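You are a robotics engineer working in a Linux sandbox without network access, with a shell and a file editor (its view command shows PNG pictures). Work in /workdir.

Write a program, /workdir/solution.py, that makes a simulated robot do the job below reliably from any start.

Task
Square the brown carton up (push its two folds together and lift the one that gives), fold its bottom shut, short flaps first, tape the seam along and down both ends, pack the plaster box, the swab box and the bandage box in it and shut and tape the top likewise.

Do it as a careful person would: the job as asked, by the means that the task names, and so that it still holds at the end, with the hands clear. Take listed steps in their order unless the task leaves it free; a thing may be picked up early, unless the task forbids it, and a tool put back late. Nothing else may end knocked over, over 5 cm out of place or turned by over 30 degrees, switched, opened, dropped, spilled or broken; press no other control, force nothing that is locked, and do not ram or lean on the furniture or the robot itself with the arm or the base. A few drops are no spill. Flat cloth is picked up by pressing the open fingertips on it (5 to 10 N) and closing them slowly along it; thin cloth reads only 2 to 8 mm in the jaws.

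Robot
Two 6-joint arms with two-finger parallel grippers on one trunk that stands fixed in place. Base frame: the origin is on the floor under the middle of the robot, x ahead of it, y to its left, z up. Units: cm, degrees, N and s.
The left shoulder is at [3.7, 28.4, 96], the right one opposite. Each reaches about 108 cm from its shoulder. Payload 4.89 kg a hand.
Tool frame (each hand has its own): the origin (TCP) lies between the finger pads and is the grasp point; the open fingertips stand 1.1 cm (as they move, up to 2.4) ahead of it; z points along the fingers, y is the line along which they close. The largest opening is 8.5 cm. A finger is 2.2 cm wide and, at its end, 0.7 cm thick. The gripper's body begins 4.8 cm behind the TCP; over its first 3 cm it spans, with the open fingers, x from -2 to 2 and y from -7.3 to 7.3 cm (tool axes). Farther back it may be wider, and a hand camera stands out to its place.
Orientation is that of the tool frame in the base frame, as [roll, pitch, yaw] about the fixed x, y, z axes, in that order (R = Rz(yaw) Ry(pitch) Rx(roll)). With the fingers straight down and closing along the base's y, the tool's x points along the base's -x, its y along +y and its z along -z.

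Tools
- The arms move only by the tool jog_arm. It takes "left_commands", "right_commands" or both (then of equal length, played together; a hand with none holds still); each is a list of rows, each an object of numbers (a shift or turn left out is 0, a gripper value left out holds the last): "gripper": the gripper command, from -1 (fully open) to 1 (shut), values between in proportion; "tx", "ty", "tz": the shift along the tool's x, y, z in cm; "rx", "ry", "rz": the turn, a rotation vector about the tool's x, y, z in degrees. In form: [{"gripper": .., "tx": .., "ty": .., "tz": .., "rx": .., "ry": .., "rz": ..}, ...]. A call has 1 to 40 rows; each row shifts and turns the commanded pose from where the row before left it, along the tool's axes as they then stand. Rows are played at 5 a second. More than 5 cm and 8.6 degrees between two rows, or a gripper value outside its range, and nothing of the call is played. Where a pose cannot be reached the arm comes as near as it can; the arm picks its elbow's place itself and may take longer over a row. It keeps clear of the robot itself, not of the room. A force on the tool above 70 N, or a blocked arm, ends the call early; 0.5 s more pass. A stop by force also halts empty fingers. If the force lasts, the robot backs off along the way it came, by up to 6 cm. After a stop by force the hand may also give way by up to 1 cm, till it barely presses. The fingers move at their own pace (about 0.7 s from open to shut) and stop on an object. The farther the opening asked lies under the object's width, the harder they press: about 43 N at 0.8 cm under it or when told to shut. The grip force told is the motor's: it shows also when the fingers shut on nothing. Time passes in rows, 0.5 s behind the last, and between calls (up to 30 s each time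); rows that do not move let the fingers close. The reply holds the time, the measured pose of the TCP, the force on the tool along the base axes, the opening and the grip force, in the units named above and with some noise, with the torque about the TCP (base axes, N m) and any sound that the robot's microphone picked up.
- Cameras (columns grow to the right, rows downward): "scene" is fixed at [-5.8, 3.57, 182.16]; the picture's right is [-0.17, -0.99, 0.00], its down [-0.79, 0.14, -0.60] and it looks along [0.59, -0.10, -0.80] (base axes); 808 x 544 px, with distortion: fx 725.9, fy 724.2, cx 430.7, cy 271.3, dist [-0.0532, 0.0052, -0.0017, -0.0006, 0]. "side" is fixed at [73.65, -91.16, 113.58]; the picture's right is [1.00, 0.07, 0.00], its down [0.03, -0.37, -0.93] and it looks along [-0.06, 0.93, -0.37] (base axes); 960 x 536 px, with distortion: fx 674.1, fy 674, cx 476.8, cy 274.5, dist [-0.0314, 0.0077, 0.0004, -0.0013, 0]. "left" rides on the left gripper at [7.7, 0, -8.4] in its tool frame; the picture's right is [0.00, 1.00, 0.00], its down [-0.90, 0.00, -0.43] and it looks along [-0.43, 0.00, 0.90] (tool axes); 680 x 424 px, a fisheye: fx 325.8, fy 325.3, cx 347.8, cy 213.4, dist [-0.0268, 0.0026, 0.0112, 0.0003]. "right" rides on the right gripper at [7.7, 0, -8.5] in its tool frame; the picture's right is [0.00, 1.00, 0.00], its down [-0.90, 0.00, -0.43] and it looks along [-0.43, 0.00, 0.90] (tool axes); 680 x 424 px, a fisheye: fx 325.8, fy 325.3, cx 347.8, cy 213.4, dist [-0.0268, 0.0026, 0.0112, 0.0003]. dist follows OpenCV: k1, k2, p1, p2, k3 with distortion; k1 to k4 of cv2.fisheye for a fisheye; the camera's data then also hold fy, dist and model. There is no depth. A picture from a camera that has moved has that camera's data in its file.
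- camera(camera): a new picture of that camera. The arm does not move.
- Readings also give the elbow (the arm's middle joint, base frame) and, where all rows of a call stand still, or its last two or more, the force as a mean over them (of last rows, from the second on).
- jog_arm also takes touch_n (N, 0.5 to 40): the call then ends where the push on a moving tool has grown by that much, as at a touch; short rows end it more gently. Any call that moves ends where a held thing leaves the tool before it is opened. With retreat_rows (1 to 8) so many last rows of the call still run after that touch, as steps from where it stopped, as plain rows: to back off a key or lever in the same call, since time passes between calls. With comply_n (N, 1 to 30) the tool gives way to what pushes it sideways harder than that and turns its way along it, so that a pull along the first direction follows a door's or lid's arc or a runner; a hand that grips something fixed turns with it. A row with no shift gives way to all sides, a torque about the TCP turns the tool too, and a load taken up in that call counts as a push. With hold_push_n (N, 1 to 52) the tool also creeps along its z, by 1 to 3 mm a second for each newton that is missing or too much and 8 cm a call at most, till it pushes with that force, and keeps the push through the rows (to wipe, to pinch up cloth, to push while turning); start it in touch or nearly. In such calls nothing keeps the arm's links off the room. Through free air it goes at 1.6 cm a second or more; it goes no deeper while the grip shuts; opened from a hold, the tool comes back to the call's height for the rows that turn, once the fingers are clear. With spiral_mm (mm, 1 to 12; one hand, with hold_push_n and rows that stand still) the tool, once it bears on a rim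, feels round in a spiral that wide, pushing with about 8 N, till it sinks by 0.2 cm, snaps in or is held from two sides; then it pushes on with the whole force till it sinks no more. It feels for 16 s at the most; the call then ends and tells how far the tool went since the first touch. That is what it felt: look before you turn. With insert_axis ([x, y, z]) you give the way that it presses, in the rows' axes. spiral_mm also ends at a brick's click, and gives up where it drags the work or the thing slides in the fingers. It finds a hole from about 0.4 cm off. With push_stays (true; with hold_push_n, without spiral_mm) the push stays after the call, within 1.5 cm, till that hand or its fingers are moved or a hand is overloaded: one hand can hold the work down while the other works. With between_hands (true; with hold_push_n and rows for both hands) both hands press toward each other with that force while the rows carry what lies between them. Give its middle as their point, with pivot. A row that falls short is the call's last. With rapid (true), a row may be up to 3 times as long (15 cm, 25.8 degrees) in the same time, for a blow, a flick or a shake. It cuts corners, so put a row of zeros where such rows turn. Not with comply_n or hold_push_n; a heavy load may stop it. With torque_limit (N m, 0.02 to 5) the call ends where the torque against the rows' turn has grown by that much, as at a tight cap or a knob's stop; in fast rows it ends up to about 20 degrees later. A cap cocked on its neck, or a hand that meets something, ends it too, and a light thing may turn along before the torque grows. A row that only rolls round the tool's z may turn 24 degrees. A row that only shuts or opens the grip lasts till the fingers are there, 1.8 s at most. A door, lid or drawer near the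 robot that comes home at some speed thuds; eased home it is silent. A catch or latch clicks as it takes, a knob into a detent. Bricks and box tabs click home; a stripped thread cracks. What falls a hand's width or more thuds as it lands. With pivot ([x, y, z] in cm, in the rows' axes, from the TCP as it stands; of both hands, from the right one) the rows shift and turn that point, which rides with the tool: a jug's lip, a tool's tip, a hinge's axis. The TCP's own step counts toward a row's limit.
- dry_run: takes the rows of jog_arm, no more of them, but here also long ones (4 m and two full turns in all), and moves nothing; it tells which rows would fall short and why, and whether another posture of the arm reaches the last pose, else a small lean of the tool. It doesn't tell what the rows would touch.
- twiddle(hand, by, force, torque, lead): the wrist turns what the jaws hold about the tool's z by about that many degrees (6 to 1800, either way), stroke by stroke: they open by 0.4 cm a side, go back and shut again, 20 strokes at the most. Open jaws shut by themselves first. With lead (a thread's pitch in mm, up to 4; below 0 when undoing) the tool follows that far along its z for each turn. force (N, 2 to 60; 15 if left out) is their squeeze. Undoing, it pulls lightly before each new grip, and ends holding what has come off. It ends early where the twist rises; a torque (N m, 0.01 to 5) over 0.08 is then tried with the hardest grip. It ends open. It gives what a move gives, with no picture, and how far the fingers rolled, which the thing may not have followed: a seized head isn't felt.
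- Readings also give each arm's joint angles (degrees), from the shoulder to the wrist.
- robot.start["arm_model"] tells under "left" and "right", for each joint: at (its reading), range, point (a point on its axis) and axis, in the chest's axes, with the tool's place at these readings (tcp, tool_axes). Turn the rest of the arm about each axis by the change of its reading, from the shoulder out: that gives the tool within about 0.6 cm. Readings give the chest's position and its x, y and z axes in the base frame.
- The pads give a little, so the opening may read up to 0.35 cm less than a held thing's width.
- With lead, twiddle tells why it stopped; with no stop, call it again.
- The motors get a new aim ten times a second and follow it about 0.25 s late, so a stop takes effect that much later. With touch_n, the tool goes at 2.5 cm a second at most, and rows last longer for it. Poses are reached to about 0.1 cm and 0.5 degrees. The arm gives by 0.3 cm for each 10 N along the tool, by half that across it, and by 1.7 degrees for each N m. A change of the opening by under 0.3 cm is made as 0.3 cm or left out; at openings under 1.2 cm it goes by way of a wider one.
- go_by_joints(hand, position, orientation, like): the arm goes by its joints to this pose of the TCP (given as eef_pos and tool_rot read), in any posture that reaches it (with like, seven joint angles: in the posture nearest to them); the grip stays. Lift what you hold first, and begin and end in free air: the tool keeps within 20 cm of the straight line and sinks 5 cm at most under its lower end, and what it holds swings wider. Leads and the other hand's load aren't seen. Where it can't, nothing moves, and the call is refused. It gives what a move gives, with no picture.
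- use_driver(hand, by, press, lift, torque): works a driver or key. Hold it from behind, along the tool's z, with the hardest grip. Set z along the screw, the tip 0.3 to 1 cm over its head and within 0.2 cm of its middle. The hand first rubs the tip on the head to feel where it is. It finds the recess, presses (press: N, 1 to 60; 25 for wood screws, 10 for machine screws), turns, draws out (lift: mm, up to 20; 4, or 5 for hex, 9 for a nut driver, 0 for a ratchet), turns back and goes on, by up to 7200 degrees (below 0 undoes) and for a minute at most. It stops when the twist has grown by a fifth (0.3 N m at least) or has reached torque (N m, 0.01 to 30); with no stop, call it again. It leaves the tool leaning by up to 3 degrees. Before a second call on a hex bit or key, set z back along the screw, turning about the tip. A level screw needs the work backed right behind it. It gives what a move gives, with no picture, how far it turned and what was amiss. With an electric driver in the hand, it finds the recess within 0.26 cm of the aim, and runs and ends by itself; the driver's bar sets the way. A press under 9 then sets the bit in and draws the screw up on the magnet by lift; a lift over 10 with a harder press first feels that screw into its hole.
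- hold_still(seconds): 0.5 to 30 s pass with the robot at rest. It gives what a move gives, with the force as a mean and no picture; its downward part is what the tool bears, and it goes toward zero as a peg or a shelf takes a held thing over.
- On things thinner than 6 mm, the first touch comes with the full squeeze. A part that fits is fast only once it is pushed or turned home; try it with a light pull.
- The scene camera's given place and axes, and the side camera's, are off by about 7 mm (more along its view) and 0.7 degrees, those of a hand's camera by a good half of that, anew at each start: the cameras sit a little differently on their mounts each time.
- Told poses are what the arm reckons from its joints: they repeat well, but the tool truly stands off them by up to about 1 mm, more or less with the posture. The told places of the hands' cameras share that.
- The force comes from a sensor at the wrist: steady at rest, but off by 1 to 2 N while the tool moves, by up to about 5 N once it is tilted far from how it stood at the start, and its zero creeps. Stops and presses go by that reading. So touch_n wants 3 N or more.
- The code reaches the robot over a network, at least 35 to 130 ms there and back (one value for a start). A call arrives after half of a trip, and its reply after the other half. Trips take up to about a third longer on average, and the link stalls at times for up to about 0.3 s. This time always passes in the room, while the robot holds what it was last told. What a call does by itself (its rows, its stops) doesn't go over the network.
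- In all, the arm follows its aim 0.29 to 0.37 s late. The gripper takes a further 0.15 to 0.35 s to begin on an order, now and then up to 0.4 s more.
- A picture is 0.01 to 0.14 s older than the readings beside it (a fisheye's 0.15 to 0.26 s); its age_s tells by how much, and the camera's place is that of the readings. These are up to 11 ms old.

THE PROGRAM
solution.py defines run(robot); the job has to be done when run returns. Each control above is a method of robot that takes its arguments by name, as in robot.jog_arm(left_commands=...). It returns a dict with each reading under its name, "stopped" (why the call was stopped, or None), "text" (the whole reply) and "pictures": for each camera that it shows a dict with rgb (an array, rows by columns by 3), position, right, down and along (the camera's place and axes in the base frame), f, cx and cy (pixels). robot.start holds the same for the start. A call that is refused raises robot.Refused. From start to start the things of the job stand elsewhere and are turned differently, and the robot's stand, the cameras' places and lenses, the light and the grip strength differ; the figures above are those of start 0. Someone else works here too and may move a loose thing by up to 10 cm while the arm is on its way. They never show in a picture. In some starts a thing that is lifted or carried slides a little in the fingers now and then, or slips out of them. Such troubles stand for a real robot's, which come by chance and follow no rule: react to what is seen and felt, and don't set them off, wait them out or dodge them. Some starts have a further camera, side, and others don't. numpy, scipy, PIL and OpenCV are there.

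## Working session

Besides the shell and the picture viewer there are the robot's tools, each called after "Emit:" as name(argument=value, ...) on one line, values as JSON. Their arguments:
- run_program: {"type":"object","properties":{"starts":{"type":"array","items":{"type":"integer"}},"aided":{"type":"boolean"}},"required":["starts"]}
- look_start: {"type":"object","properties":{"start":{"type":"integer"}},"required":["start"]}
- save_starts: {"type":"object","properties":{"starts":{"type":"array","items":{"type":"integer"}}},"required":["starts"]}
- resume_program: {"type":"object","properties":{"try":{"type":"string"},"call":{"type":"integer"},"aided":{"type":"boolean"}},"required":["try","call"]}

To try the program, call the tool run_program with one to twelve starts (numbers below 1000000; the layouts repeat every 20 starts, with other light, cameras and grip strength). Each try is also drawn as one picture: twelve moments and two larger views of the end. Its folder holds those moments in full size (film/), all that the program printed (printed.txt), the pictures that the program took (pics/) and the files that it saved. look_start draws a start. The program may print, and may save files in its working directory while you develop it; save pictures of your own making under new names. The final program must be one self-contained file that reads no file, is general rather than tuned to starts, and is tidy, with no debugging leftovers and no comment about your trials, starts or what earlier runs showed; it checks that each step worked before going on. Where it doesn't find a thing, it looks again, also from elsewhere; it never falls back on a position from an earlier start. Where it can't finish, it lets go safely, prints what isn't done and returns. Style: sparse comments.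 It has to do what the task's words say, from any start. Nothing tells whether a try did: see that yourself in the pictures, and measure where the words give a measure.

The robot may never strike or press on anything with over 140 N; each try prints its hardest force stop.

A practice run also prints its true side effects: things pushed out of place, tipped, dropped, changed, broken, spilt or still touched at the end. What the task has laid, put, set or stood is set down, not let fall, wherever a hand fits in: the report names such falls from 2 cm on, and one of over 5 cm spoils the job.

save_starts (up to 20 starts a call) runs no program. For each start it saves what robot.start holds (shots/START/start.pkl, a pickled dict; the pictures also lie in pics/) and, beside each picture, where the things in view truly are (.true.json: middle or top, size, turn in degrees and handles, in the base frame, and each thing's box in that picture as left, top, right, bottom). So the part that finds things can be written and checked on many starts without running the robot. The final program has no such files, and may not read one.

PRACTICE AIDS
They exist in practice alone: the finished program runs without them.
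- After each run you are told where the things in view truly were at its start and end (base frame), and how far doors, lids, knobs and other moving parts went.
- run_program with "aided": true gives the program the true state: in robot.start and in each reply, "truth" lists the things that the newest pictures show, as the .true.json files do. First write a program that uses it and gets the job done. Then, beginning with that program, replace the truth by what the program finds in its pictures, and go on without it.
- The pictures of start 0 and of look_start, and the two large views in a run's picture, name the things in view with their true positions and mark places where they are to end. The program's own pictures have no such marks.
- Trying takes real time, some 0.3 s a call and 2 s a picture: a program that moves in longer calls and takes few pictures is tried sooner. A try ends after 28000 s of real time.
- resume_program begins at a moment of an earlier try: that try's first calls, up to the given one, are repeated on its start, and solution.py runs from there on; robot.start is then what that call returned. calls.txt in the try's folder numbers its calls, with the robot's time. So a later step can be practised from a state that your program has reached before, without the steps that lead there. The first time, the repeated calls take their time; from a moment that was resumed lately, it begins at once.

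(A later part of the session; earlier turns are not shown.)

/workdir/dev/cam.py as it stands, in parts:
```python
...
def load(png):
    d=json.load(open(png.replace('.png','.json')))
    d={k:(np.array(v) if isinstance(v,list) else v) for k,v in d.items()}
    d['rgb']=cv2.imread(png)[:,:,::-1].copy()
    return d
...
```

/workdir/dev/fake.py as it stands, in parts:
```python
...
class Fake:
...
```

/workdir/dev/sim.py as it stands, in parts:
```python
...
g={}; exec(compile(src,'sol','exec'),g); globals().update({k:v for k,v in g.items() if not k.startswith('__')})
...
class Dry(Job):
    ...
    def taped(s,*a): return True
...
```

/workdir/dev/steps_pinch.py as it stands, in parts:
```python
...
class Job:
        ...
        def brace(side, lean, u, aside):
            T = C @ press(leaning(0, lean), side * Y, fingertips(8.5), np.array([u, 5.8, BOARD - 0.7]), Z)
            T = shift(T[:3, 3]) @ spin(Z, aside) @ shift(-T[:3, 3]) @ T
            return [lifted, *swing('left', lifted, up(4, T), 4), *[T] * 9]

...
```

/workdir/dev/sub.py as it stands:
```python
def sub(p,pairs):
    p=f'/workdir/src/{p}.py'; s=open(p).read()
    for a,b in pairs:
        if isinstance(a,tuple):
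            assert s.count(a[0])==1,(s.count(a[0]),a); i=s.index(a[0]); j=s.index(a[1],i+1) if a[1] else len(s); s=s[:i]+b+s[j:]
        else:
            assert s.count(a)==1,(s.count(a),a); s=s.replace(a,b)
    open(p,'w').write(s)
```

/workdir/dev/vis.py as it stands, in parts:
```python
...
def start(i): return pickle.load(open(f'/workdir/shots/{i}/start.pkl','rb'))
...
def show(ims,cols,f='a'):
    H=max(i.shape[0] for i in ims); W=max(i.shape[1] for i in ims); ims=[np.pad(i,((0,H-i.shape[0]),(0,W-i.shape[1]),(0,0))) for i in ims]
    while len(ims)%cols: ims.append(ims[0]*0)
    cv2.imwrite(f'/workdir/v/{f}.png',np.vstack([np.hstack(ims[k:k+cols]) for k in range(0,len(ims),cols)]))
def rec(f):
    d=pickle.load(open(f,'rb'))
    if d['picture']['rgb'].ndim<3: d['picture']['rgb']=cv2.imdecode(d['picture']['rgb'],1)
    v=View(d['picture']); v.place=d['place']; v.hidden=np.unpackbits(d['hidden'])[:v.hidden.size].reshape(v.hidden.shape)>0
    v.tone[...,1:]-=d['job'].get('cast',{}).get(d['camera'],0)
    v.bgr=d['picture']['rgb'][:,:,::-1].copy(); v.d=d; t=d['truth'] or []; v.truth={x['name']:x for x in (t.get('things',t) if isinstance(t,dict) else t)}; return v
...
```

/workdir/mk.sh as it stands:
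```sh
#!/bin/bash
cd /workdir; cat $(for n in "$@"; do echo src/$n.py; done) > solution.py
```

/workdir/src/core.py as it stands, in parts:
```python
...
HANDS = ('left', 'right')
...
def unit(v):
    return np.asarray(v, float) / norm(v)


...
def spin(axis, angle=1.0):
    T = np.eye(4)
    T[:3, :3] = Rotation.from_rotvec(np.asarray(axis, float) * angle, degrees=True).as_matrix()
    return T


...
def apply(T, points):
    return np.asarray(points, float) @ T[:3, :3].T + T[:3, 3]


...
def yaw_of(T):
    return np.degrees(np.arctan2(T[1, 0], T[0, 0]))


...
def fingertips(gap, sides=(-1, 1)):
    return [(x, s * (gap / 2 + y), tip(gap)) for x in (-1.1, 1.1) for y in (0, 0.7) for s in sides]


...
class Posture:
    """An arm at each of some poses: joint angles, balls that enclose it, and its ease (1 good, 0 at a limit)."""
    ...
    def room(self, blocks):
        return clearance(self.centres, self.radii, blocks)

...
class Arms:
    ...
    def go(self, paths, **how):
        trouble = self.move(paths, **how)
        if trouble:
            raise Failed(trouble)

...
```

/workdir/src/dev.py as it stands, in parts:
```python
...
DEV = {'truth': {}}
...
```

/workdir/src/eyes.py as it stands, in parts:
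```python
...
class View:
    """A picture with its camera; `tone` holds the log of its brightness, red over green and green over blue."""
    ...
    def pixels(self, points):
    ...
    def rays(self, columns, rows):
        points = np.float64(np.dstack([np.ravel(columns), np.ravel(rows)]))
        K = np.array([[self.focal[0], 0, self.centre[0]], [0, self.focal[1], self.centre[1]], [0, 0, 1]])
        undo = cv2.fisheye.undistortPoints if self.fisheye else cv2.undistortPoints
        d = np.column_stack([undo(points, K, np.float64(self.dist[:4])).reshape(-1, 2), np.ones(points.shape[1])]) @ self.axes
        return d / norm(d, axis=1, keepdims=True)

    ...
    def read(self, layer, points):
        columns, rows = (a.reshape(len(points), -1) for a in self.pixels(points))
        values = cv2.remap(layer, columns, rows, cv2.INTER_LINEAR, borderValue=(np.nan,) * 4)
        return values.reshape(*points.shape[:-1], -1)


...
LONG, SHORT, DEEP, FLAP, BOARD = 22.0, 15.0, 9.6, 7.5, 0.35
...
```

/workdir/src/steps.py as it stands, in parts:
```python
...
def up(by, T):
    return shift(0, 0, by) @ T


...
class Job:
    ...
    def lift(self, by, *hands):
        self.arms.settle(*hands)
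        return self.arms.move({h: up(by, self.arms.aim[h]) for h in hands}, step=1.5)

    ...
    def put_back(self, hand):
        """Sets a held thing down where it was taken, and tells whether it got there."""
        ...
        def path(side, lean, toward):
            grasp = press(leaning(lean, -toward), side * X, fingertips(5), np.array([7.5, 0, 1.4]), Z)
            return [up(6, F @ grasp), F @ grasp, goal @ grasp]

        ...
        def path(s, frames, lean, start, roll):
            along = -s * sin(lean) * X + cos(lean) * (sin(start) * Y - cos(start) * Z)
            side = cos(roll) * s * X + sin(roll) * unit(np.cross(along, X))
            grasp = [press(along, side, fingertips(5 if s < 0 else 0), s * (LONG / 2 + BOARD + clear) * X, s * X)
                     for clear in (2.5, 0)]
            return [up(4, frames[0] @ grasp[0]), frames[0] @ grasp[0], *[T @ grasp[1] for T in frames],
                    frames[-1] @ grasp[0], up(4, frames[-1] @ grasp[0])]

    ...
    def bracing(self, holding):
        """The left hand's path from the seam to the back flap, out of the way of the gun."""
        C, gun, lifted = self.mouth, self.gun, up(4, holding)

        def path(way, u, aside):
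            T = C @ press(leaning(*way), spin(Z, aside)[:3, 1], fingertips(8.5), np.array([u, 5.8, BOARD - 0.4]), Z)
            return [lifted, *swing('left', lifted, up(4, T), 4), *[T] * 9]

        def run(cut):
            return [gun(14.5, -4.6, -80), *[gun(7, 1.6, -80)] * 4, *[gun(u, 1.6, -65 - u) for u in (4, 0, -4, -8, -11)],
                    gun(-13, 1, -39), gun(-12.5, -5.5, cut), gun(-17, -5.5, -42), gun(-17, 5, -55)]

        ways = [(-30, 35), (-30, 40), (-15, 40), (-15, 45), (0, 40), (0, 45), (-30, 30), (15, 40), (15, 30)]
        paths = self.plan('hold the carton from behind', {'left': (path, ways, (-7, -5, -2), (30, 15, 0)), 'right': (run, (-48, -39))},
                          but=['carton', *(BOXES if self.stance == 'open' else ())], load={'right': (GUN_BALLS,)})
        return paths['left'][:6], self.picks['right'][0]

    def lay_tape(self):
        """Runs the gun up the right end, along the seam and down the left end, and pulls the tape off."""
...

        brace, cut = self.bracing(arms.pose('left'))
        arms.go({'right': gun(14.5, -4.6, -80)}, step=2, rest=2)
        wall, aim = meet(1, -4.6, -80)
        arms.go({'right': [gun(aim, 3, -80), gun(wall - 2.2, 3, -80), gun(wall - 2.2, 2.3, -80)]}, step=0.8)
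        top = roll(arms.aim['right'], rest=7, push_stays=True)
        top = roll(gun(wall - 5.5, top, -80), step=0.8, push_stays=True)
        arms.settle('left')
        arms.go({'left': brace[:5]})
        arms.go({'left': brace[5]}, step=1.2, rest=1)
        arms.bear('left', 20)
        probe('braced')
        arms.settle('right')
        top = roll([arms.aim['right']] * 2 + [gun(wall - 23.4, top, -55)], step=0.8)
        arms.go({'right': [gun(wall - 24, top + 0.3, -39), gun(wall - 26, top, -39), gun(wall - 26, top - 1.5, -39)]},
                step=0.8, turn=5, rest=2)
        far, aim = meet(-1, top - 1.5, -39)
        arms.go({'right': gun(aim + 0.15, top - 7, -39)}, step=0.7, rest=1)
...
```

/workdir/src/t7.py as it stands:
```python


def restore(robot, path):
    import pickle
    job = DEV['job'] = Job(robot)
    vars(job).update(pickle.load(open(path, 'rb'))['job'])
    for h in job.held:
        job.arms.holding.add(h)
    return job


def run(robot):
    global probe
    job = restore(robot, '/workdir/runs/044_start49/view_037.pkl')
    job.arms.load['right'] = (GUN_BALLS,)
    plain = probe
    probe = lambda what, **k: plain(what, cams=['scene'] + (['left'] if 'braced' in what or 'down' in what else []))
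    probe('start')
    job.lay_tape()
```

Emit:
resume_program(try="044_start49", call=105, aided=true)

```text
start 49: the program ran to its end; ended at 331 s after 30 calls; force stops 0; side effects: carton back bottom is still touched; carton gun is still touched; picture: runs/045_start49/film.png
truly, at the start (base frame, cm): brown carton middle [75.0, -13.7, 72.2], turned -35.0 degrees; plaster box middle [48.2, 4.8, 73.6], turned -97.0 degrees; brown carton inside top [72.6, -17.2, 79.8], turned -35.0 degrees; swab box middle [58.9, 9.9, 73.9], turned -44.0 degrees; bandage box middle [69.1, 14.5, 73.8], turned -7.0 degrees; brown carton left bottom flap middle [67.4, -18.4, 72.8], turned to 0.0 degrees (shut 90.0, open 0.0); brown carton front bottom flap middle [70.0, -20.8, 72.2], turned to 0.0 degrees (shut 90.0, open 0.0); brown carton back bottom flap middle [82.3, -29.4, 73.1], turned to 0.0 degrees (shut 90.0, open 0.0); brown carton left wall middle [72.1, -11.7, 72.8], turned to 2.0 degrees (shut 90.0, open 0.0); brown carton right bottom flap middle [85.4, -31.1, 72.4], turned to -0.0 degrees (shut 90.0, open 0.0); brown carton back wall middle [87.2, -22.3, 73.1], turned to 178.0 degrees (shut 90.0, open 0.0); brown carton right wall middle [90.1, -24.4, 72.4], turned to 2.0 degrees (shut 90.0, open 0.0); brown carton left top flap middle [76.9, -5.0, 72.8], turned to 0.0 degrees (shut 90.0, open 0.0); brown carton front top flap middle [80.0, -6.7, 72.2], turned to 0.0 degrees (shut 90.0, open 0.0); brown carton back top flap middle [92.2, -15.3, 73.1], turned to 0.0 degrees (shut 90.0, open 0.0); brown carton right top flap middle [94.9, -17.6, 72.4], turned to -0.0 degrees (shut 90.0, open 0.0)
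truly, at the end (base frame, cm): brown carton middle [69.6, -20.9, 84.4], turned -42.0 degrees; plaster box middle [48.2, 4.8, 73.6], turned -97.0 degrees; brown carton inside top [74.8, -15.1, 88.5], turned -42.0 degrees; swab box middle [58.9, 9.9, 73.9], turned -44.0 degrees; bandage box middle [69.1, 14.5, 73.8], turned -7.0 degrees; brown carton back bottom flap middle [77.4, -12.2, 89.0], turned to 90.3 degrees (shut 90.0, open 0.0); brown carton left bottom flap middle [69.3, -10.1, 88.7], turned to 90.0 degrees (shut 90.0, open 0.0); red tape gun middle [80.5, -24.8, 109.3], turned -51.0 degrees; brown carton back wall middle [79.9, -9.5, 84.2], turned to 89.9 degrees (shut 90.0, open 0.0); brown carton front bottom flap middle [72.2, -18.0, 89.1], turned to 90.3 degrees (shut 90.0, open 0.0); brown carton left wall middle [66.5, -7.6, 84.3], turned to 90.1 degrees (shut 90.0, open 0.0); brown carton right bottom flap middle [80.2, -20.1, 88.7], turned to 90.0 degrees (shut 90.0, open 0.0); brown carton back top flap middle [79.2, -10.2, 75.7], turned to 13.6 degrees (shut 90.0, open 0.0); brown carton left top flap middle [66.4, -7.7, 76.0], turned to 0.0 degrees (shut 90.0, open 0.0); brown carton right wall middle [83.0, -22.7, 84.3], turned to 90.1 degrees (shut 90.0, open 0.0); brown carton front top flap middle [69.4, -21.0, 75.8], turned to -1.2 degrees (shut 90.0, open 0.0)
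truly, parts that move: brown carton left bottom flap turns from 90 (shut) to 0 (open) degrees: 0 at the start, 0 to 101.1 on the way, 90 at the end; brown carton front bottom flap turns from 90 (shut) to 0 (open) degrees: 0 at the start, -1.1 to 90.7 on the way, 90.3 at the end; brown carton back bottom flap turns from 90 (shut) to 0 (open) degrees: 0 at the start, -1.5 to 90.3 on the way, 90.3 at the end; brown carton left wall turns from 90 (shut) to 0 (open) degrees: 2 at the start, 2 to 134.7 on the way, 90.1 at the end; brown carton right bottom flap turns from 90 (shut) to 0 (open) degrees: -0 at the start, -0 to 98.6 on the way, 90 at the end; brown carton back wall turns from 90 (shut) to 0 (open) degrees: 178 at the start, 45.3 to 178 on the way, 89.9 at the end; brown carton right wall turns from 90 (shut) to 0 (open) degrees: 2 at the start, 2 to 134.7 on the way, 90.1 at the end; brown carton left top flap turns from 90 (shut) to 0 (open) degrees: 0 at the start, 0 to 0 on the way, 0 at the end
```

```bash
cd /workdir; grep -E "^\[|STATE" runs/045_start49/log.txt | sed -E 's/ +/ /g; s/\[ /[/g; s/ rip//g; s/\| r \[[^]]*\]/| r/; s/(back|front|left|right)[BW]=(89|90) //g; s/t=[0-9.]* //' | paste - - | cut -c1-210; ls runs/045_start49/view* | wc -l
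```

```text
[start] | l [-5.1 -0.13 18.84] F [-0.3 1.9 20.5] g 8.72 | r F [1.3 0.6 -5.4] g 2.2	 STATE backT=4 walls [-0.25 0.15 12.51] 0.3
[wall 12.24 1.25 8.8N [11.9 0.04 -4.53]] | l [-5.11 -0.14 18.83] F [-1.5 1.4 20.5] g 8.72 | r F [10. 1.3 -5.4] g 2.24	 STATE backT=4 walls [-0.25 0.15 12.51] 0.3
[rolled [9.78 0. 1.46]] | l [-5.12 -0.13 18.83] F [0.2 1.6 19.9] g 8.72 | r F [0.7 0. 7.3] g 2.2	 STATE backT=4 walls [-0.25 0.15 12.51] 0.3
[rolled [6.98 -0. 1.47]] | l [-5.12 -0.13 18.83] F [0.2 1.1 19.5] g 8.72 | r F [3. 0.3 7.9] g 2.2	 STATE backT=4 walls [-0.25 0.15 12.51] 0.3
[braced] | l [-3.48 7.81 19.29] F [-9. -1. 20.6] g 8.68 | r F [1.6 2. 7.4] g 2.2	 STATE backT=5 walls [-0.26 0.43 12.51] 0.3
[rolled [-10.52 -0.01 1.36]] | l [-3.46 7.89 19.29] F [-7.9 0.5 19.9] g 8.68 | r F [2.9 0.8 6.6] g 2.2	 STATE backT=6 frontT=-2 walls [-0.19 0.51 12.51] 0.3
[wall -12.24 1.85 5.8N [-10.9 0.03 -0.45]] | l [-3.23 7.91 18.5 ] F [-0.9 -0.2 18.8] g 8.28 | r F [-4.5 2.1 -5.3] g 2.24	 STATE backT=13 walls [1.42 2.08 12.41] 4.1
[down [-10.76 -0.07 -5.81]] | l [-3.26 7.97 18.38] F [-0.6 0.8 18.7] g 8.24 | r F [-5.1 1. -4.4] g 2.24	 STATE backT=14 walls [1.52 2.26 12.41] 4.3
[away] | l [-3.24 7.93 18.36] F [-2.8 1.1 18.8] g 8.24 | r F [1.5 1.2 -5.3] g 2.24	 STATE backT=14 walls [1.52 2.26 12.41] 4.3
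11
```

```bash
cd /workdir; cat > /tmp/e.py <<'EOF'
exec(open('/workdir/dev/sub.py').read())
sub('steps',[("spin(Z, aside)[:3, 1], fingertips(8.5), np.array([u, 5.8, BOARD - 0.4]), Z)","spin(Z, aside)[:3, 1], fingertips(0), np.array([u, 5.6, BOARD - 0.3]), Z)"),
("        arms.go({'left': brace[:5]})\n","        arms.go({'left': brace[0]})\n        arms.go({'left': brace[1:5]}, gap=0, rest=3)\n"),
("(-7, -5, -2), (30, 15, 0))","(-5, -7, -2), (30, 15, 0))"),
("self.mouth, self.gun, up(4, holding)","self.mouth, self.gun, up(4.5, holding)")])
sub('t7',[("    job.lay_tape()","    job.lay_tape()\n    probe = plain\n    job.put_back('right'); job.lift(6, 'left'); job.taped('capped')")])
EOF
python3 /tmp/e.py; ./mk.sh core eyes steps dev t7; V=1 python3 dev/sim.py 0 3 5 9 17 | grep -o "^[0-9]* rows\|PLACE[^|]*\|hold the[^|]*" | tr '\n' ' ' | sed 's/hold the carton from behind//g; s/[0-9]* rows/\n&/g'
```

```text
0 rows PLACE 0.38 [-11.  -20.1] 0   0.54 {((-15, 45), -5, 30), (-48,)}   0.41 {((-30, 40), -2, 30), (-39,)} 
3 rows PLACE 0.07 [ -8.  -14.4] 48   0.23 {((-30, 40), -5, 15), (-48,)}   0.23 {((-30, 40), -5, 15), (-48,)} 
5 rows PLACE 0.25 [ -5.  -20.1] 0   0.51 {((0, 45), -7, 30), (-48,)}   0.25 {((-30, 40), -5, 15), (-48,)} 
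9 rows PLACE 0.4 [ -8.  -20.1] 0   0.54 {((-15, 45), -5, 30), (-48,)}   0.41 {((-30, 40), -2, 30), (-39,)} 
17 rows PLACE 0.41 [ -5.  -20.1] 0   0.41 {((-30, 40), -2, 30), (-39,)}   0.41 {((-30, 40), -2, 30), (-39,)} 
```

Emit:
resume_program(try="044_start49", call=105, aided=true)

```text
start 49: the program ran to its end; ended at 351 s after 38 calls; force stops 0; side effects: none; picture: runs/046_start49/film.png
truly, at the start (base frame, cm): brown carton middle [75.0, -13.7, 72.2], turned -35.0 degrees; plaster box middle [48.2, 4.8, 73.6], turned -97.0 degrees; brown carton inside top [72.6, -17.2, 79.8], turned -35.0 degrees; swab box middle [58.9, 9.9, 73.9], turned -44.0 degrees; bandage box middle [69.1, 14.5, 73.8], turned -7.0 degrees; brown carton left bottom flap middle [67.4, -18.4, 72.8], turned to 0.0 degrees (shut 90.0, open 0.0); brown carton front bottom flap middle [70.0, -20.8, 72.2], turned to 0.0 degrees (shut 90.0, open 0.0); brown carton back bottom flap middle [82.3, -29.4, 73.1], turned to 0.0 degrees (shut 90.0, open 0.0); brown carton left wall middle [72.1, -11.7, 72.8], turned to 2.0 degrees (shut 90.0, open 0.0); brown carton right bottom flap middle [85.4, -31.1, 72.4], turned to -0.0 degrees (shut 90.0, open 0.0); brown carton back wall middle [87.2, -22.3, 73.1], turned to 178.0 degrees (shut 90.0, open 0.0); brown carton right wall middle [90.1, -24.4, 72.4], turned to 2.0 degrees (shut 90.0, open 0.0); brown carton left top flap middle [76.9, -5.0, 72.8], turned to 0.0 degrees (shut 90.0, open 0.0); brown carton front top flap middle [80.0, -6.7, 72.2], turned to 0.0 degrees (shut 90.0, open 0.0); brown carton back top flap middle [92.2, -15.3, 73.1], turned to 0.0 degrees (shut 90.0, open 0.0); brown carton right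 top flap middle [94.9, -17.6, 72.4], turned to -0.0 degrees (shut 90.0, open 0.0)
truly, at the end (base frame, cm): brown carton middle [66.6, -20.6, 84.4], turned -47.0 degrees; plaster box middle [48.2, 4.8, 73.6], turned -97.0 degrees; brown carton inside top [72.2, -15.4, 88.6], turned -47.0 degrees; swab box middle [58.9, 9.9, 73.9], turned -44.0 degrees; bandage box middle [69.1, 14.5, 73.8], turned -7.0 degrees; brown carton left bottom flap middle [67.1, -10.0, 88.8], turned to 90.0 degrees (shut 90.0, open 0.0); brown carton right bottom flap middle [77.2, -20.7, 88.8], turned to 90.0 degrees (shut 90.0, open 0.0); brown carton left wall middle [64.5, -7.2, 84.4], turned to 90.1 degrees (shut 90.0, open 0.0); brown carton right wall middle [79.8, -23.5, 84.4], turned to 90.1 degrees (shut 90.0, open 0.0); brown carton front bottom flap middle [69.3, -18.0, 89.2], turned to 90.2 degrees (shut 90.0, open 0.0); brown carton back bottom flap middle [74.9, -12.7, 89.2], turned to 90.3 degrees (shut 90.0, open 0.0); brown carton left top flap middle [64.5, -7.2, 76.2], turned to 0.0 degrees (shut 90.0, open 0.0); brown carton back wall middle [77.7, -10.1, 84.4], turned to 89.9 degrees (shut 90.0, open 0.0); brown carton right top flap middle [79.8, -23.5, 76.2], turned to -0.0 degrees (shut 90.0, open 0.0); brown carton front top flap middle [66.6, -20.6, 75.8], turned to -0.2 degrees (shut 90.0, open 0.0); brown carton back top flap middle [77.7, -10.1, 75.8], turned to 1.7 degrees (shut 90.0, open 0.0)
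truly, parts that move: brown carton left bottom flap turns from 90 (shut) to 0 (open) degrees: 0 at the start, 0 to 90 on the way, 90 at the end; brown carton front bottom flap turns from 90 (shut) to 0 (open) degrees: 0 at the start, 0 to 90.3 on the way, 90.2 at the end; brown carton back bottom flap turns from 90 (shut) to 0 (open) degrees: 0 at the start, 0 to 90.3 on the way, 90.3 at the end; brown carton left wall turns from 90 (shut) to 0 (open) degrees: 2 at the start, 2 to 90.2 on the way, 90.1 at the end; brown carton right bottom flap turns from 90 (shut) to 0 (open) degrees: -0 at the start, -0 to 90 on the way, 90 at the end; brown carton back wall turns from 90 (shut) to 0 (open) degrees: 178 at the start, 89.8 to 178 on the way, 89.9 at the end; brown carton right wall turns from 90 (shut) to 0 (open) degrees: 2 at the start, 2 to 90.2 on the way, 90.1 at the end; brown carton left top flap turns from 90 (shut) to 0 (open) degrees: 0 at the start, 0 to 0 on the way, 0 at the end
```

```bash
cd /workdir; grep -E "^\[(braced|wall -|down|away)|STATE|TAPE" runs/046_start49/log.txt | tail -10 | sed -E 's/ +/ /g; s/\[ /[/g; s/\| r \[[^]]*\]/| r/; s/(back|front|left|right)[BW]=(89|90) //g; s/t=[0-9.]* //' | cut -c1-130; sed -i 's/STAY/STAY/' dev/sim.py; WHY="hold the" python3 dev/sim.py 9 | head -4 | cut -c30-170
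```

```text
[braced] | l [-5.31 6.42 19.93] F [-5.2 0.1 20.6] g 0.0 | r F [2.2 1.2 7.6] g 2.2
 STATE backT=4 walls [-0.18 0.22 12.51] 0.3
 STATE backT=4 walls [-0.22 0.26 12.51] 0.1
[wall -12.69 1.25 8.1N [-12.16 0.04 -0.54]] rip | l [-5.17 6.45 19.96] F [2.3 -0.1 18.9] g 0.0 | r F [-6.3 1.7 -4.9] g 2.28
 STATE backT=4 walls [-0.04 0.3 12.51] 0.7
[down [-11.99 0.03 -5.9 ]] rip | l [-5.16 6.47 19.96] F [2.1 -0. 19.1] g 0.0 | r F [-7. 1.5 -4.2] g 2.32
 STATE backT=4 walls [-0.04 0.3 12.51] 0.7
[away] snap | l [-5.18 6.49 19.96] F [1.6 0. 18.9] g 0.0 | r F [1.3 1.4 -5.2] g 2.24
 STATE backT=4 walls [-0.04 0.3 12.51] 0.7
TAPE [0.25 0.26 0.24 0.42 0.42 0.42 0.42 0.42 0.42 0.42 0.41 0.41 0.24 0.25 0.24]
d left merit 1.00 ((-30, 35), -5, 30) ease 2.57@4/14 q=[-16  42  70 122  49 -90] room 7.4 rail@5
d right merit 1.00 (-48,) ease 2.68@13/14 q=[ 36  10 113 180 105 147] room 9.3 swab box@12
d left merit 1.00 ((-30, 35), -5, 30) ease 2.57@5/14 q=[-16  50  75 133  49 -90] room 6.9 rail@5
d right merit 0.96 (-39,) ease 2.68@13/14 q=[ 36  17 118 191 105 147] room 2.9 table@12
```

```bash
cd /workdir; tail -3 runs/044_start43/calls.txt; grep -E "route|plan|PLACE|leaflet" runs/044_start43/log.txt | cut -c1-130 | tail; cat > /tmp/t.py <<'EOF'
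exec(open('/workdir/dev/vis.py').read())
fs=sorted(glob.glob('/workdir/runs/044_start43/view_*.pkl'))
vs=[rec(f) for f in fs[-3:]]
for h in HANDS:
    p=Posture(h,[vs[0].d['poses'][h]]); print(h,p.q.round(),vs[0].d['poses'][h][:3,3], 'elbow',p.centres[0,5].round(), 'fore end',p.centres[0,13].round())
job=vs[0].d['job']; print(job['table'][:3,3], yaw_of(job['table']), [p.room([b]).round(1) for b in job['fixed']])
ims=[cv2.imread(sorted(glob.glob('/workdir/runs/044_start43/film/*.png'))[-1]), vs[0].bgr]
show([cv2.resize(i,(640,int(640*i.shape[0]/i.shape[1]))) for i in ims],2)
EOF
python3 /tmp/t.py
```

```text
45 129.4 s camera
46 129.6 s camera
47 129.7 s camera
SEE #3 leaflet at [ 57.  -22.6] -89  0.55 
SEE #5 leaflet at [0. 0.] 0  29.4 
plan square the carton 0.54 {'left': (), 'right': (1, 0)}
PLACE 0.08 [ -8.  -14.5] 48
left [[-29. -17. 136. 168.  49.  25.]] [ 29.07  -3.92 113.08] elbow [-12.  36. 137.] fore end [ 25.  31. 118.]
right [[ -4.   6.  86.  71.  74. -45.]] [ 51.63 -25.14 111.87] elbow [ 11. -29. 138.] fore end [ 49. -45. 137.]
[ 55.01 -23.13  71.98] -90.25 [array([18.5]), array([30.8]), array([10.1]), array([13.7]), array([20.])]
```

View /workdir/v/a.png

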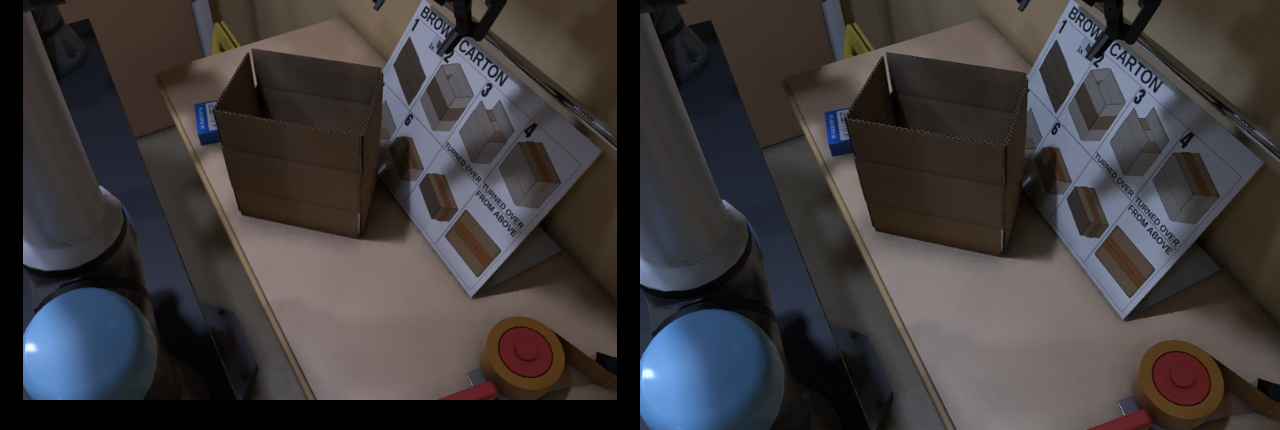

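```bash
cd /workdir; ls shots/*/pics/*side.png | tr '\n' ' '; python3 - <<'EOF'
exec(open('/workdir/dev/vis.py').read())
ims=[cv2.imread(f) for f in (glob.glob('/workdir/shots/3/pics/*scene.png')+glob.glob('/workdir/shots/3/pics/*side.png')+glob.glob('/workdir/shots/0/pics/*side.png')+glob.glob('/workdir/shots/0/pics/*scene.png'))[:4]]
show([cv2.resize(i,(600,int(600*i.shape[0]/i.shape[1]))) for i in ims],2)
EOF
```

```text
shots/0/pics/000_side.png shots/1/pics/000_side.png shots/10/pics/000_side.png shots/11/pics/000_side.png shots/12/pics/000_side.png shots/13/pics/000_side.png shots/14/pics/000_side.png shots/15/pics/000_side.png shots/16/pics/000_side.png shots/17/pics/000_side.png shots/18/pics/000_side.png shots/19/pics/000_side.png shots/2/pics/000_side.png shots/3/pics/000_side.png shots/4/pics/000_side.png shots/5/pics/000_side.png shots/6/pics/000_side.png shots/7/pics/000_side.png shots/8/pics/000_side.png shots/9/pics/000_side.png 
```

View /workdir/v/a.png

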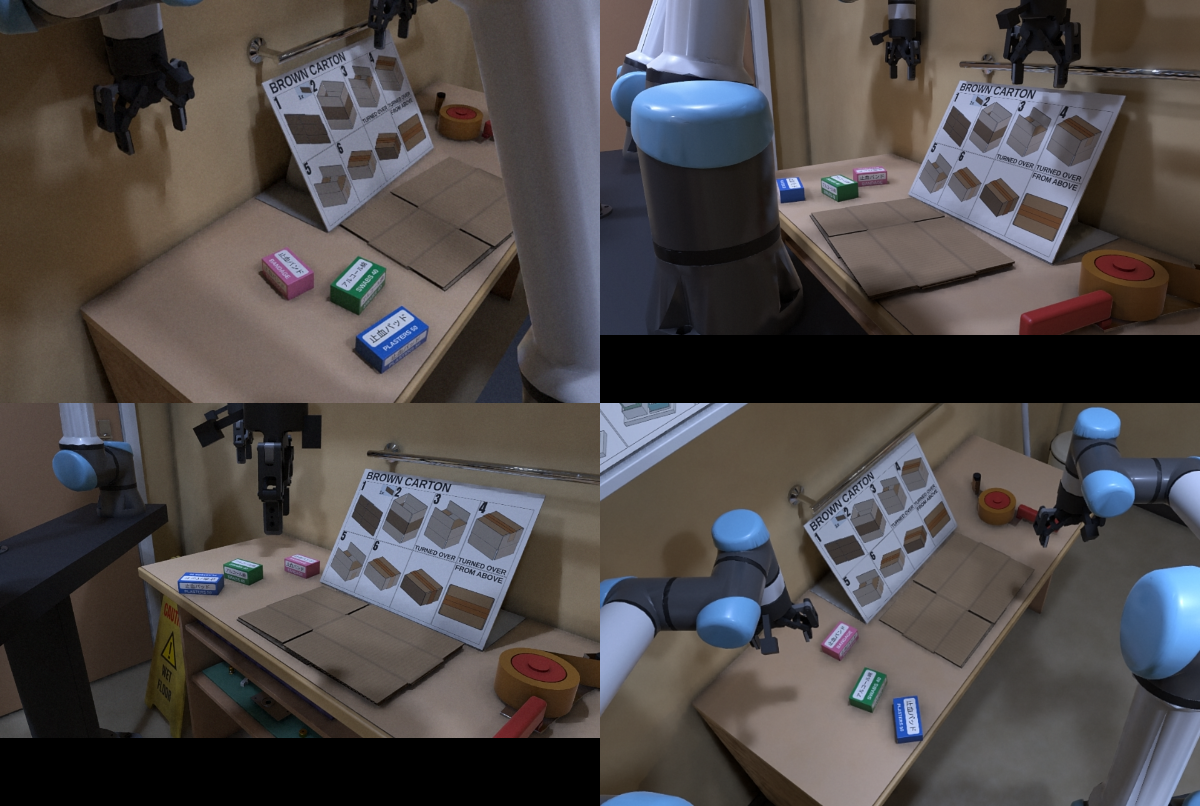

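```bash
cd /workdir; python3 - <<'EOF'
exec(open('/workdir/dev/vis.py').read())
LS=pickle.load(open('/workdir/dev/leaflets.pkl','rb')); ims=[]
for i in (0,1,6,10,13,16):
    s=start(i); v=View(s['pictures']['scene']); im=np.clip(s['pictures']['scene']['rgb'][:,:,::-1]*1.5,0,255).astype(np.uint8).copy(); L=LS[i]
    for (vv,z),col in (((-10,68),(0,255,0)),((20,68),(0,0,255))):
        P=apply(L,[(u,vv,z) for u in range(-60,61,10)]); c,r=v.pixels(P)
        for u,a,b in zip(range(-60,61,10),c,r): cv2.circle(im,(int(a),int(b)),5 if u==0 else 2,col,-1)
    print(i,apply(inv(L),v.place).round()); ims.append(cv2.resize(im,(400,269)))
show(ims,3)
EOF
```

```text
0 [-75. -56. 110.]
1 [-73. -55. 111.]
6 [ 30. -44.  84.]
10 [-65. -56.  69.]
13 [-54. -42.  87.]
16 [ 83. -18.  92.]
```

View /workdir/v/a.png

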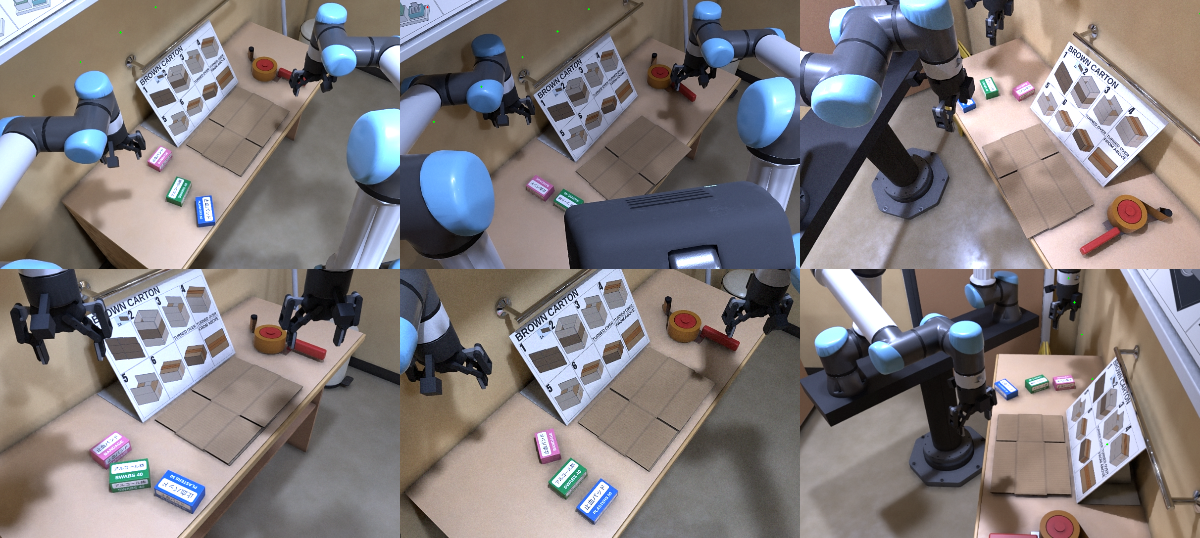

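```bash
cd /workdir; python3 - <<'EOF'
exec(open('/workdir/dev/vis.py').read())
fs=sorted(glob.glob('/workdir/runs/044_start43/view_*.pkl'))
D=[pickle.load(open(f,'rb')) for f in fs]
for d in D[:4]+D[-3:]: print(d['camera'],d['picture']['position'])
for i in range(20): print(i,*[np.round(start(i)['pictures'][c]['position']).astype(int) for c in ('scene','side')],end=' ; ')
EOF
echo; sed -n 42,45p runs/044_start43/calls.txt; ls runs/044_start43/ | grep -v view_ ; ls runs/044_start43/pics | tail -4
```

```text
scene [ 19.08 -70.41 147.64]
right [ 57.79 -37.33 113.65]
left [ 55.22  23.29 110.7 ]
side [  -5.87 -120.87  107.14]
scene [ 19.08 -70.41 147.64]
left [ 20.86   4.05 113.33]
right [ 48.49 -32.34 120.04]
0 [ -6   4 182] [ 74 -91 114] ; 1 [-17   7 183] [  99 -152  123] ; 2 [  0  12 141] [ 83 -89 102] ; 3 [  9  59 133] [ -1 -86 106] ; 4 [ 82 -67 151] [-40  27 136] ; 5 [ -2  -2 137] [ 72 -98 114] ; 6 [ 78 -47 156] [-11  16 120] ; 7 [-33  22 154] [ 73 -91 110] ; 8 [ 83 -72 150] [ 103 -125  110] ; 9 [ 93 -65 147] [ 106 -151  153] ; 10 [ -4  10 141] [  59 -116  114] ; 11 [ -7   2 184] [  95 -112  134] ; 12 [-10 -10 185] [-19 -11 106] ; 13 [ 12   7 159] [ 76 -90 108] ; 14 [  80 -102  170] [ 82 -95 107] ; 15 [ 16 -16 158] [ 103 -126  130] ; 16 [130 -69 164] [-16  15 116] ; 17 [ 85 -47 160] [  97 -112  125] ; 18 [ -5  11 180] [-40  18 128] ; 19 [ -9  -5 132] [  98 -133  111] ; 
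42 124.3 s jog_arm
43 126.0 s jog_arm
44 129.3 s jog_arm
45 129.4 s camera
calls.txt
film
film.png
log.txt
pics
printed.txt
solution.py
062_left.json
062_left.png
063_right.json
063_right.png
```

```bash
cd /workdir; python3 - <<'EOF'
exec(open('/workdir/dev/vis.py').read())
f=cv2.imread('/workdir/runs/044_start43/film.png'); print(f.shape)
vs=[rec(f'/workdir/runs/044_start43/view_{k:03d}.pkl') for k in (3,)]
H=f.shape[0]; a=f[int(H*.6):]
ims=[cv2.resize(a,(1100,int(1100*a.shape[0]/a.shape[1]))), cv2.resize(vs[0].bgr,(640,357))]
show([np.clip(i*1.6,0,255).astype(np.uint8) for i in ims],1)
EOF
```

```text
(1000, 1280, 3)
```

View /workdir/v/a.png

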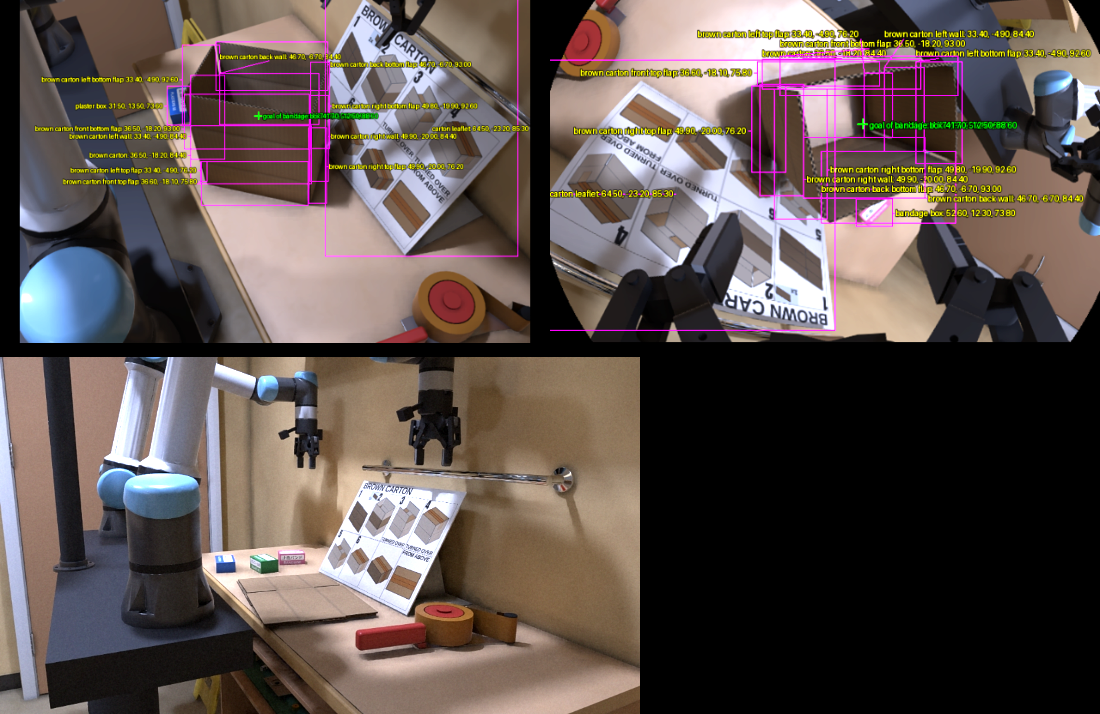

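```bash
cd /workdir; python3 - <<'EOF'
exec(open('/workdir/dev/vis.py').read())
LS=pickle.load(open('/workdir/dev/leaflets.pkl','rb')); found=[]
def consider(v,im,L,tag):
    P=apply(L,[(22,-6,72)]); c,r=v.pixels(P); d=unit(P[0]-v.place)@v.axes[2]
    if d>.3 and 0<c[0]<im.shape[1] and -40<r[0]<im.shape[0]: found.append((r[0]/im.shape[0],tag,im,int(c[0]),int(r[0])))
for i in range(20):
    s=start(i)
    for c in ('scene','side'): consider(View(s['pictures'][c]),s['pictures'][c]['rgb'][:,:,::-1].copy(),LS[i],f'{i}{c}')
for d in glob.glob('/workdir/runs/04[0-4]_start*'):
    for k in (0,3):
        try: v=rec(f'{d}/view_{k:03d}.pkl')
        except Exception: continue
        if v.d['camera'] in('scene','side'): consider(v,v.bgr,LS[int(d.split('start')[1])%20],d[-11:]+v.d['camera'])
found.sort(key=lambda f:-f[0]); print([(round(f[0],2),f[1]) for f in found[:8]])
ims=[]
for _,tag,im,c,r in found[:3]:
    im=np.clip(im*1.5,0,255).astype(np.uint8); cv2.circle(im,(c,r),8,(0,255,0),2); ims.append(cv2.resize(im,(420,260)))
if ims: show(ims,3)
EOF
```

```text
[(np.float32(0.19), '044_start48scene'), (np.float32(0.0), '044_start59side'), (np.float32(0.0), '9side'), (np.float32(0.0), '/042_start9side'), (np.float32(-0.03), '16scene'), (np.float32(-0.03), '041_start16scene'), (np.float32(-0.04), '044_start49side'), (np.float32(-0.05), '1side')]
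```

View /workdir/v/a.png

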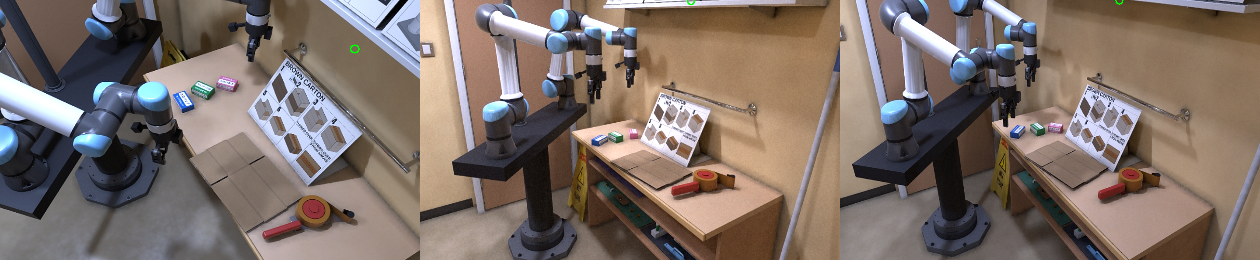

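```bash
cd /workdir; cat > /tmp/t.py <<'EOF'
import sys,os; sys.argv=['x']; sys.path.insert(0,'/workdir/dev')
exec(open('/workdir/dev/sim.py').read().split("if __name__")[0])
fs=sorted(__import__('glob').glob('/workdir/runs/044_start43/view_*.pkl'))
d=pickle.load(open(fs[-1],'rb')); r=Fake(3); job=DEV['job']=Job(r); vars(job).update(d['job']); g['note']=lambda *a:None
print(job.picks)
P=Posture('right',[d['poses']['right']]); print(P.centres[0,:21].round().astype(int).tolist())
for l in open('/workdir/runs/044_start43/log.txt'):
    if 'failed' in l: print(l[150:330])
j=__import__('json').load(open('/workdir/runs/044_start43/pics/063_right.json')); print([k for k in j])
EOF
python3 /tmp/t.py
```

```text
{'left': (35, 15, 0), 'right': (35, 15, 0)}
[[8, -28, 104], [8, -28, 111], [9, -28, 118], [10, -28, 125], [10, -28, 132], [11, -29, 138], [10, -42, 138], [16, -43, 138], [21, -43, 138], [27, -43, 138], [32, -44, 138], [38, -44, 138], [44, -45, 137], [49, -45, 137], [50, -38, 137], [50, -32, 137], [48, -31, 138], [55, -32, 135], [60, -33, 136], [59, -32, 134], [58, -31, 129]]
15.98   0.54  41.1 ] F [ 1.7 -0.6 -1.3] g 8.53 | r [14.98  0.   39.89] F [-0.6 -0.   1.1] g 8.53

['position', 'right', 'down', 'along', 'f', 'cx', 'cy', 'fy', 'dist', 'model', 'age_s']
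```

```bash
cd /workdir; python3 - <<'EOF'
exec(open('/workdir/dev/vis.py').read())
LS=pickle.load(open('/workdir/dev/leaflets.pkl','rb'))
def line(v,L,c,r):
    W=inv(L); p=apply(W,v.place); d=W[:3,:3]@v.rays([c],[r])[0]
    return [(p+d*(vv-p[1])/d[1]).round(1) for vv in (-6,0,6)]
a=rec('/workdir/runs/044_start48/view_000.pkl'); h,w=a.bgr.shape[:2]
print('48',line(a,LS[8],345*w/420,0),line(a,LS[8],419*w/420,72*h/260))
s=start(0); b=View(s['pictures']['scene']); print('0',line(b,LS[0],0,66*808/600),line(b,LS[0],145*808/600,0))
c=rec('/workdir/runs/044_start59/view_003.pkl'); h,w=c.bgr.shape[:2]; print(c.d['camera'],'59',line(c,LS[19],185*w/420,6*h/260),line(c,LS[19],365*w/420,4*h/260))
ims=[]
for v,im,L in ((c,c.bgr,LS[19]),(View(start(9)['pictures']['side']),start(9)['pictures']['side']['rgb'][:,:,::-1].copy(),LS[9])):
    im=np.clip(im*1.5,0,255).astype(np.uint8)
    for vv,z,col in ((-3,68,(0,255,0)),(20,68,(0,0,255))):
        for u in range(-60,61,20):
            x,y=v.pixels(apply(L,[(u,vv,z)])); cv2.circle(im,(int(x[0]),int(y[0])),3 if u==0 else 2,col,-1)
    ims.append(im[:60,380:960])
show([cv2.resize(i,None,fx=2,fy=2) for i in ims],1)
EOF
```

```text
48 [array([15.9, -6. , 79.9]), array([10.7,  0. , 74.9]), array([ 5.5,  6. , 70. ])] [array([35.5, -6. , 77.3]), array([32.8,  0. , 72.1]), array([30.2,  6. , 66.8])]
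0 [array([-59.2,  -6. ,  76.2]), array([-57.3,   0. ,  72.2]), array([-55.4,   6. ,  68.1])] [array([-40.4,  -6. ,  73.6]), array([-36.3,   0. ,  69.3]), array([-32.1,   6. ,  64.9])]
side 59 [array([-56.9,  -6. ,  71.1]), array([-68.1,   0. ,  71.3]), array([-79.3,   6. ,  71.5])] [array([66.1, -6. , 70.3]), array([62.4,  0. , 70.5]), array([58.6,  6. , 70.6])]
```

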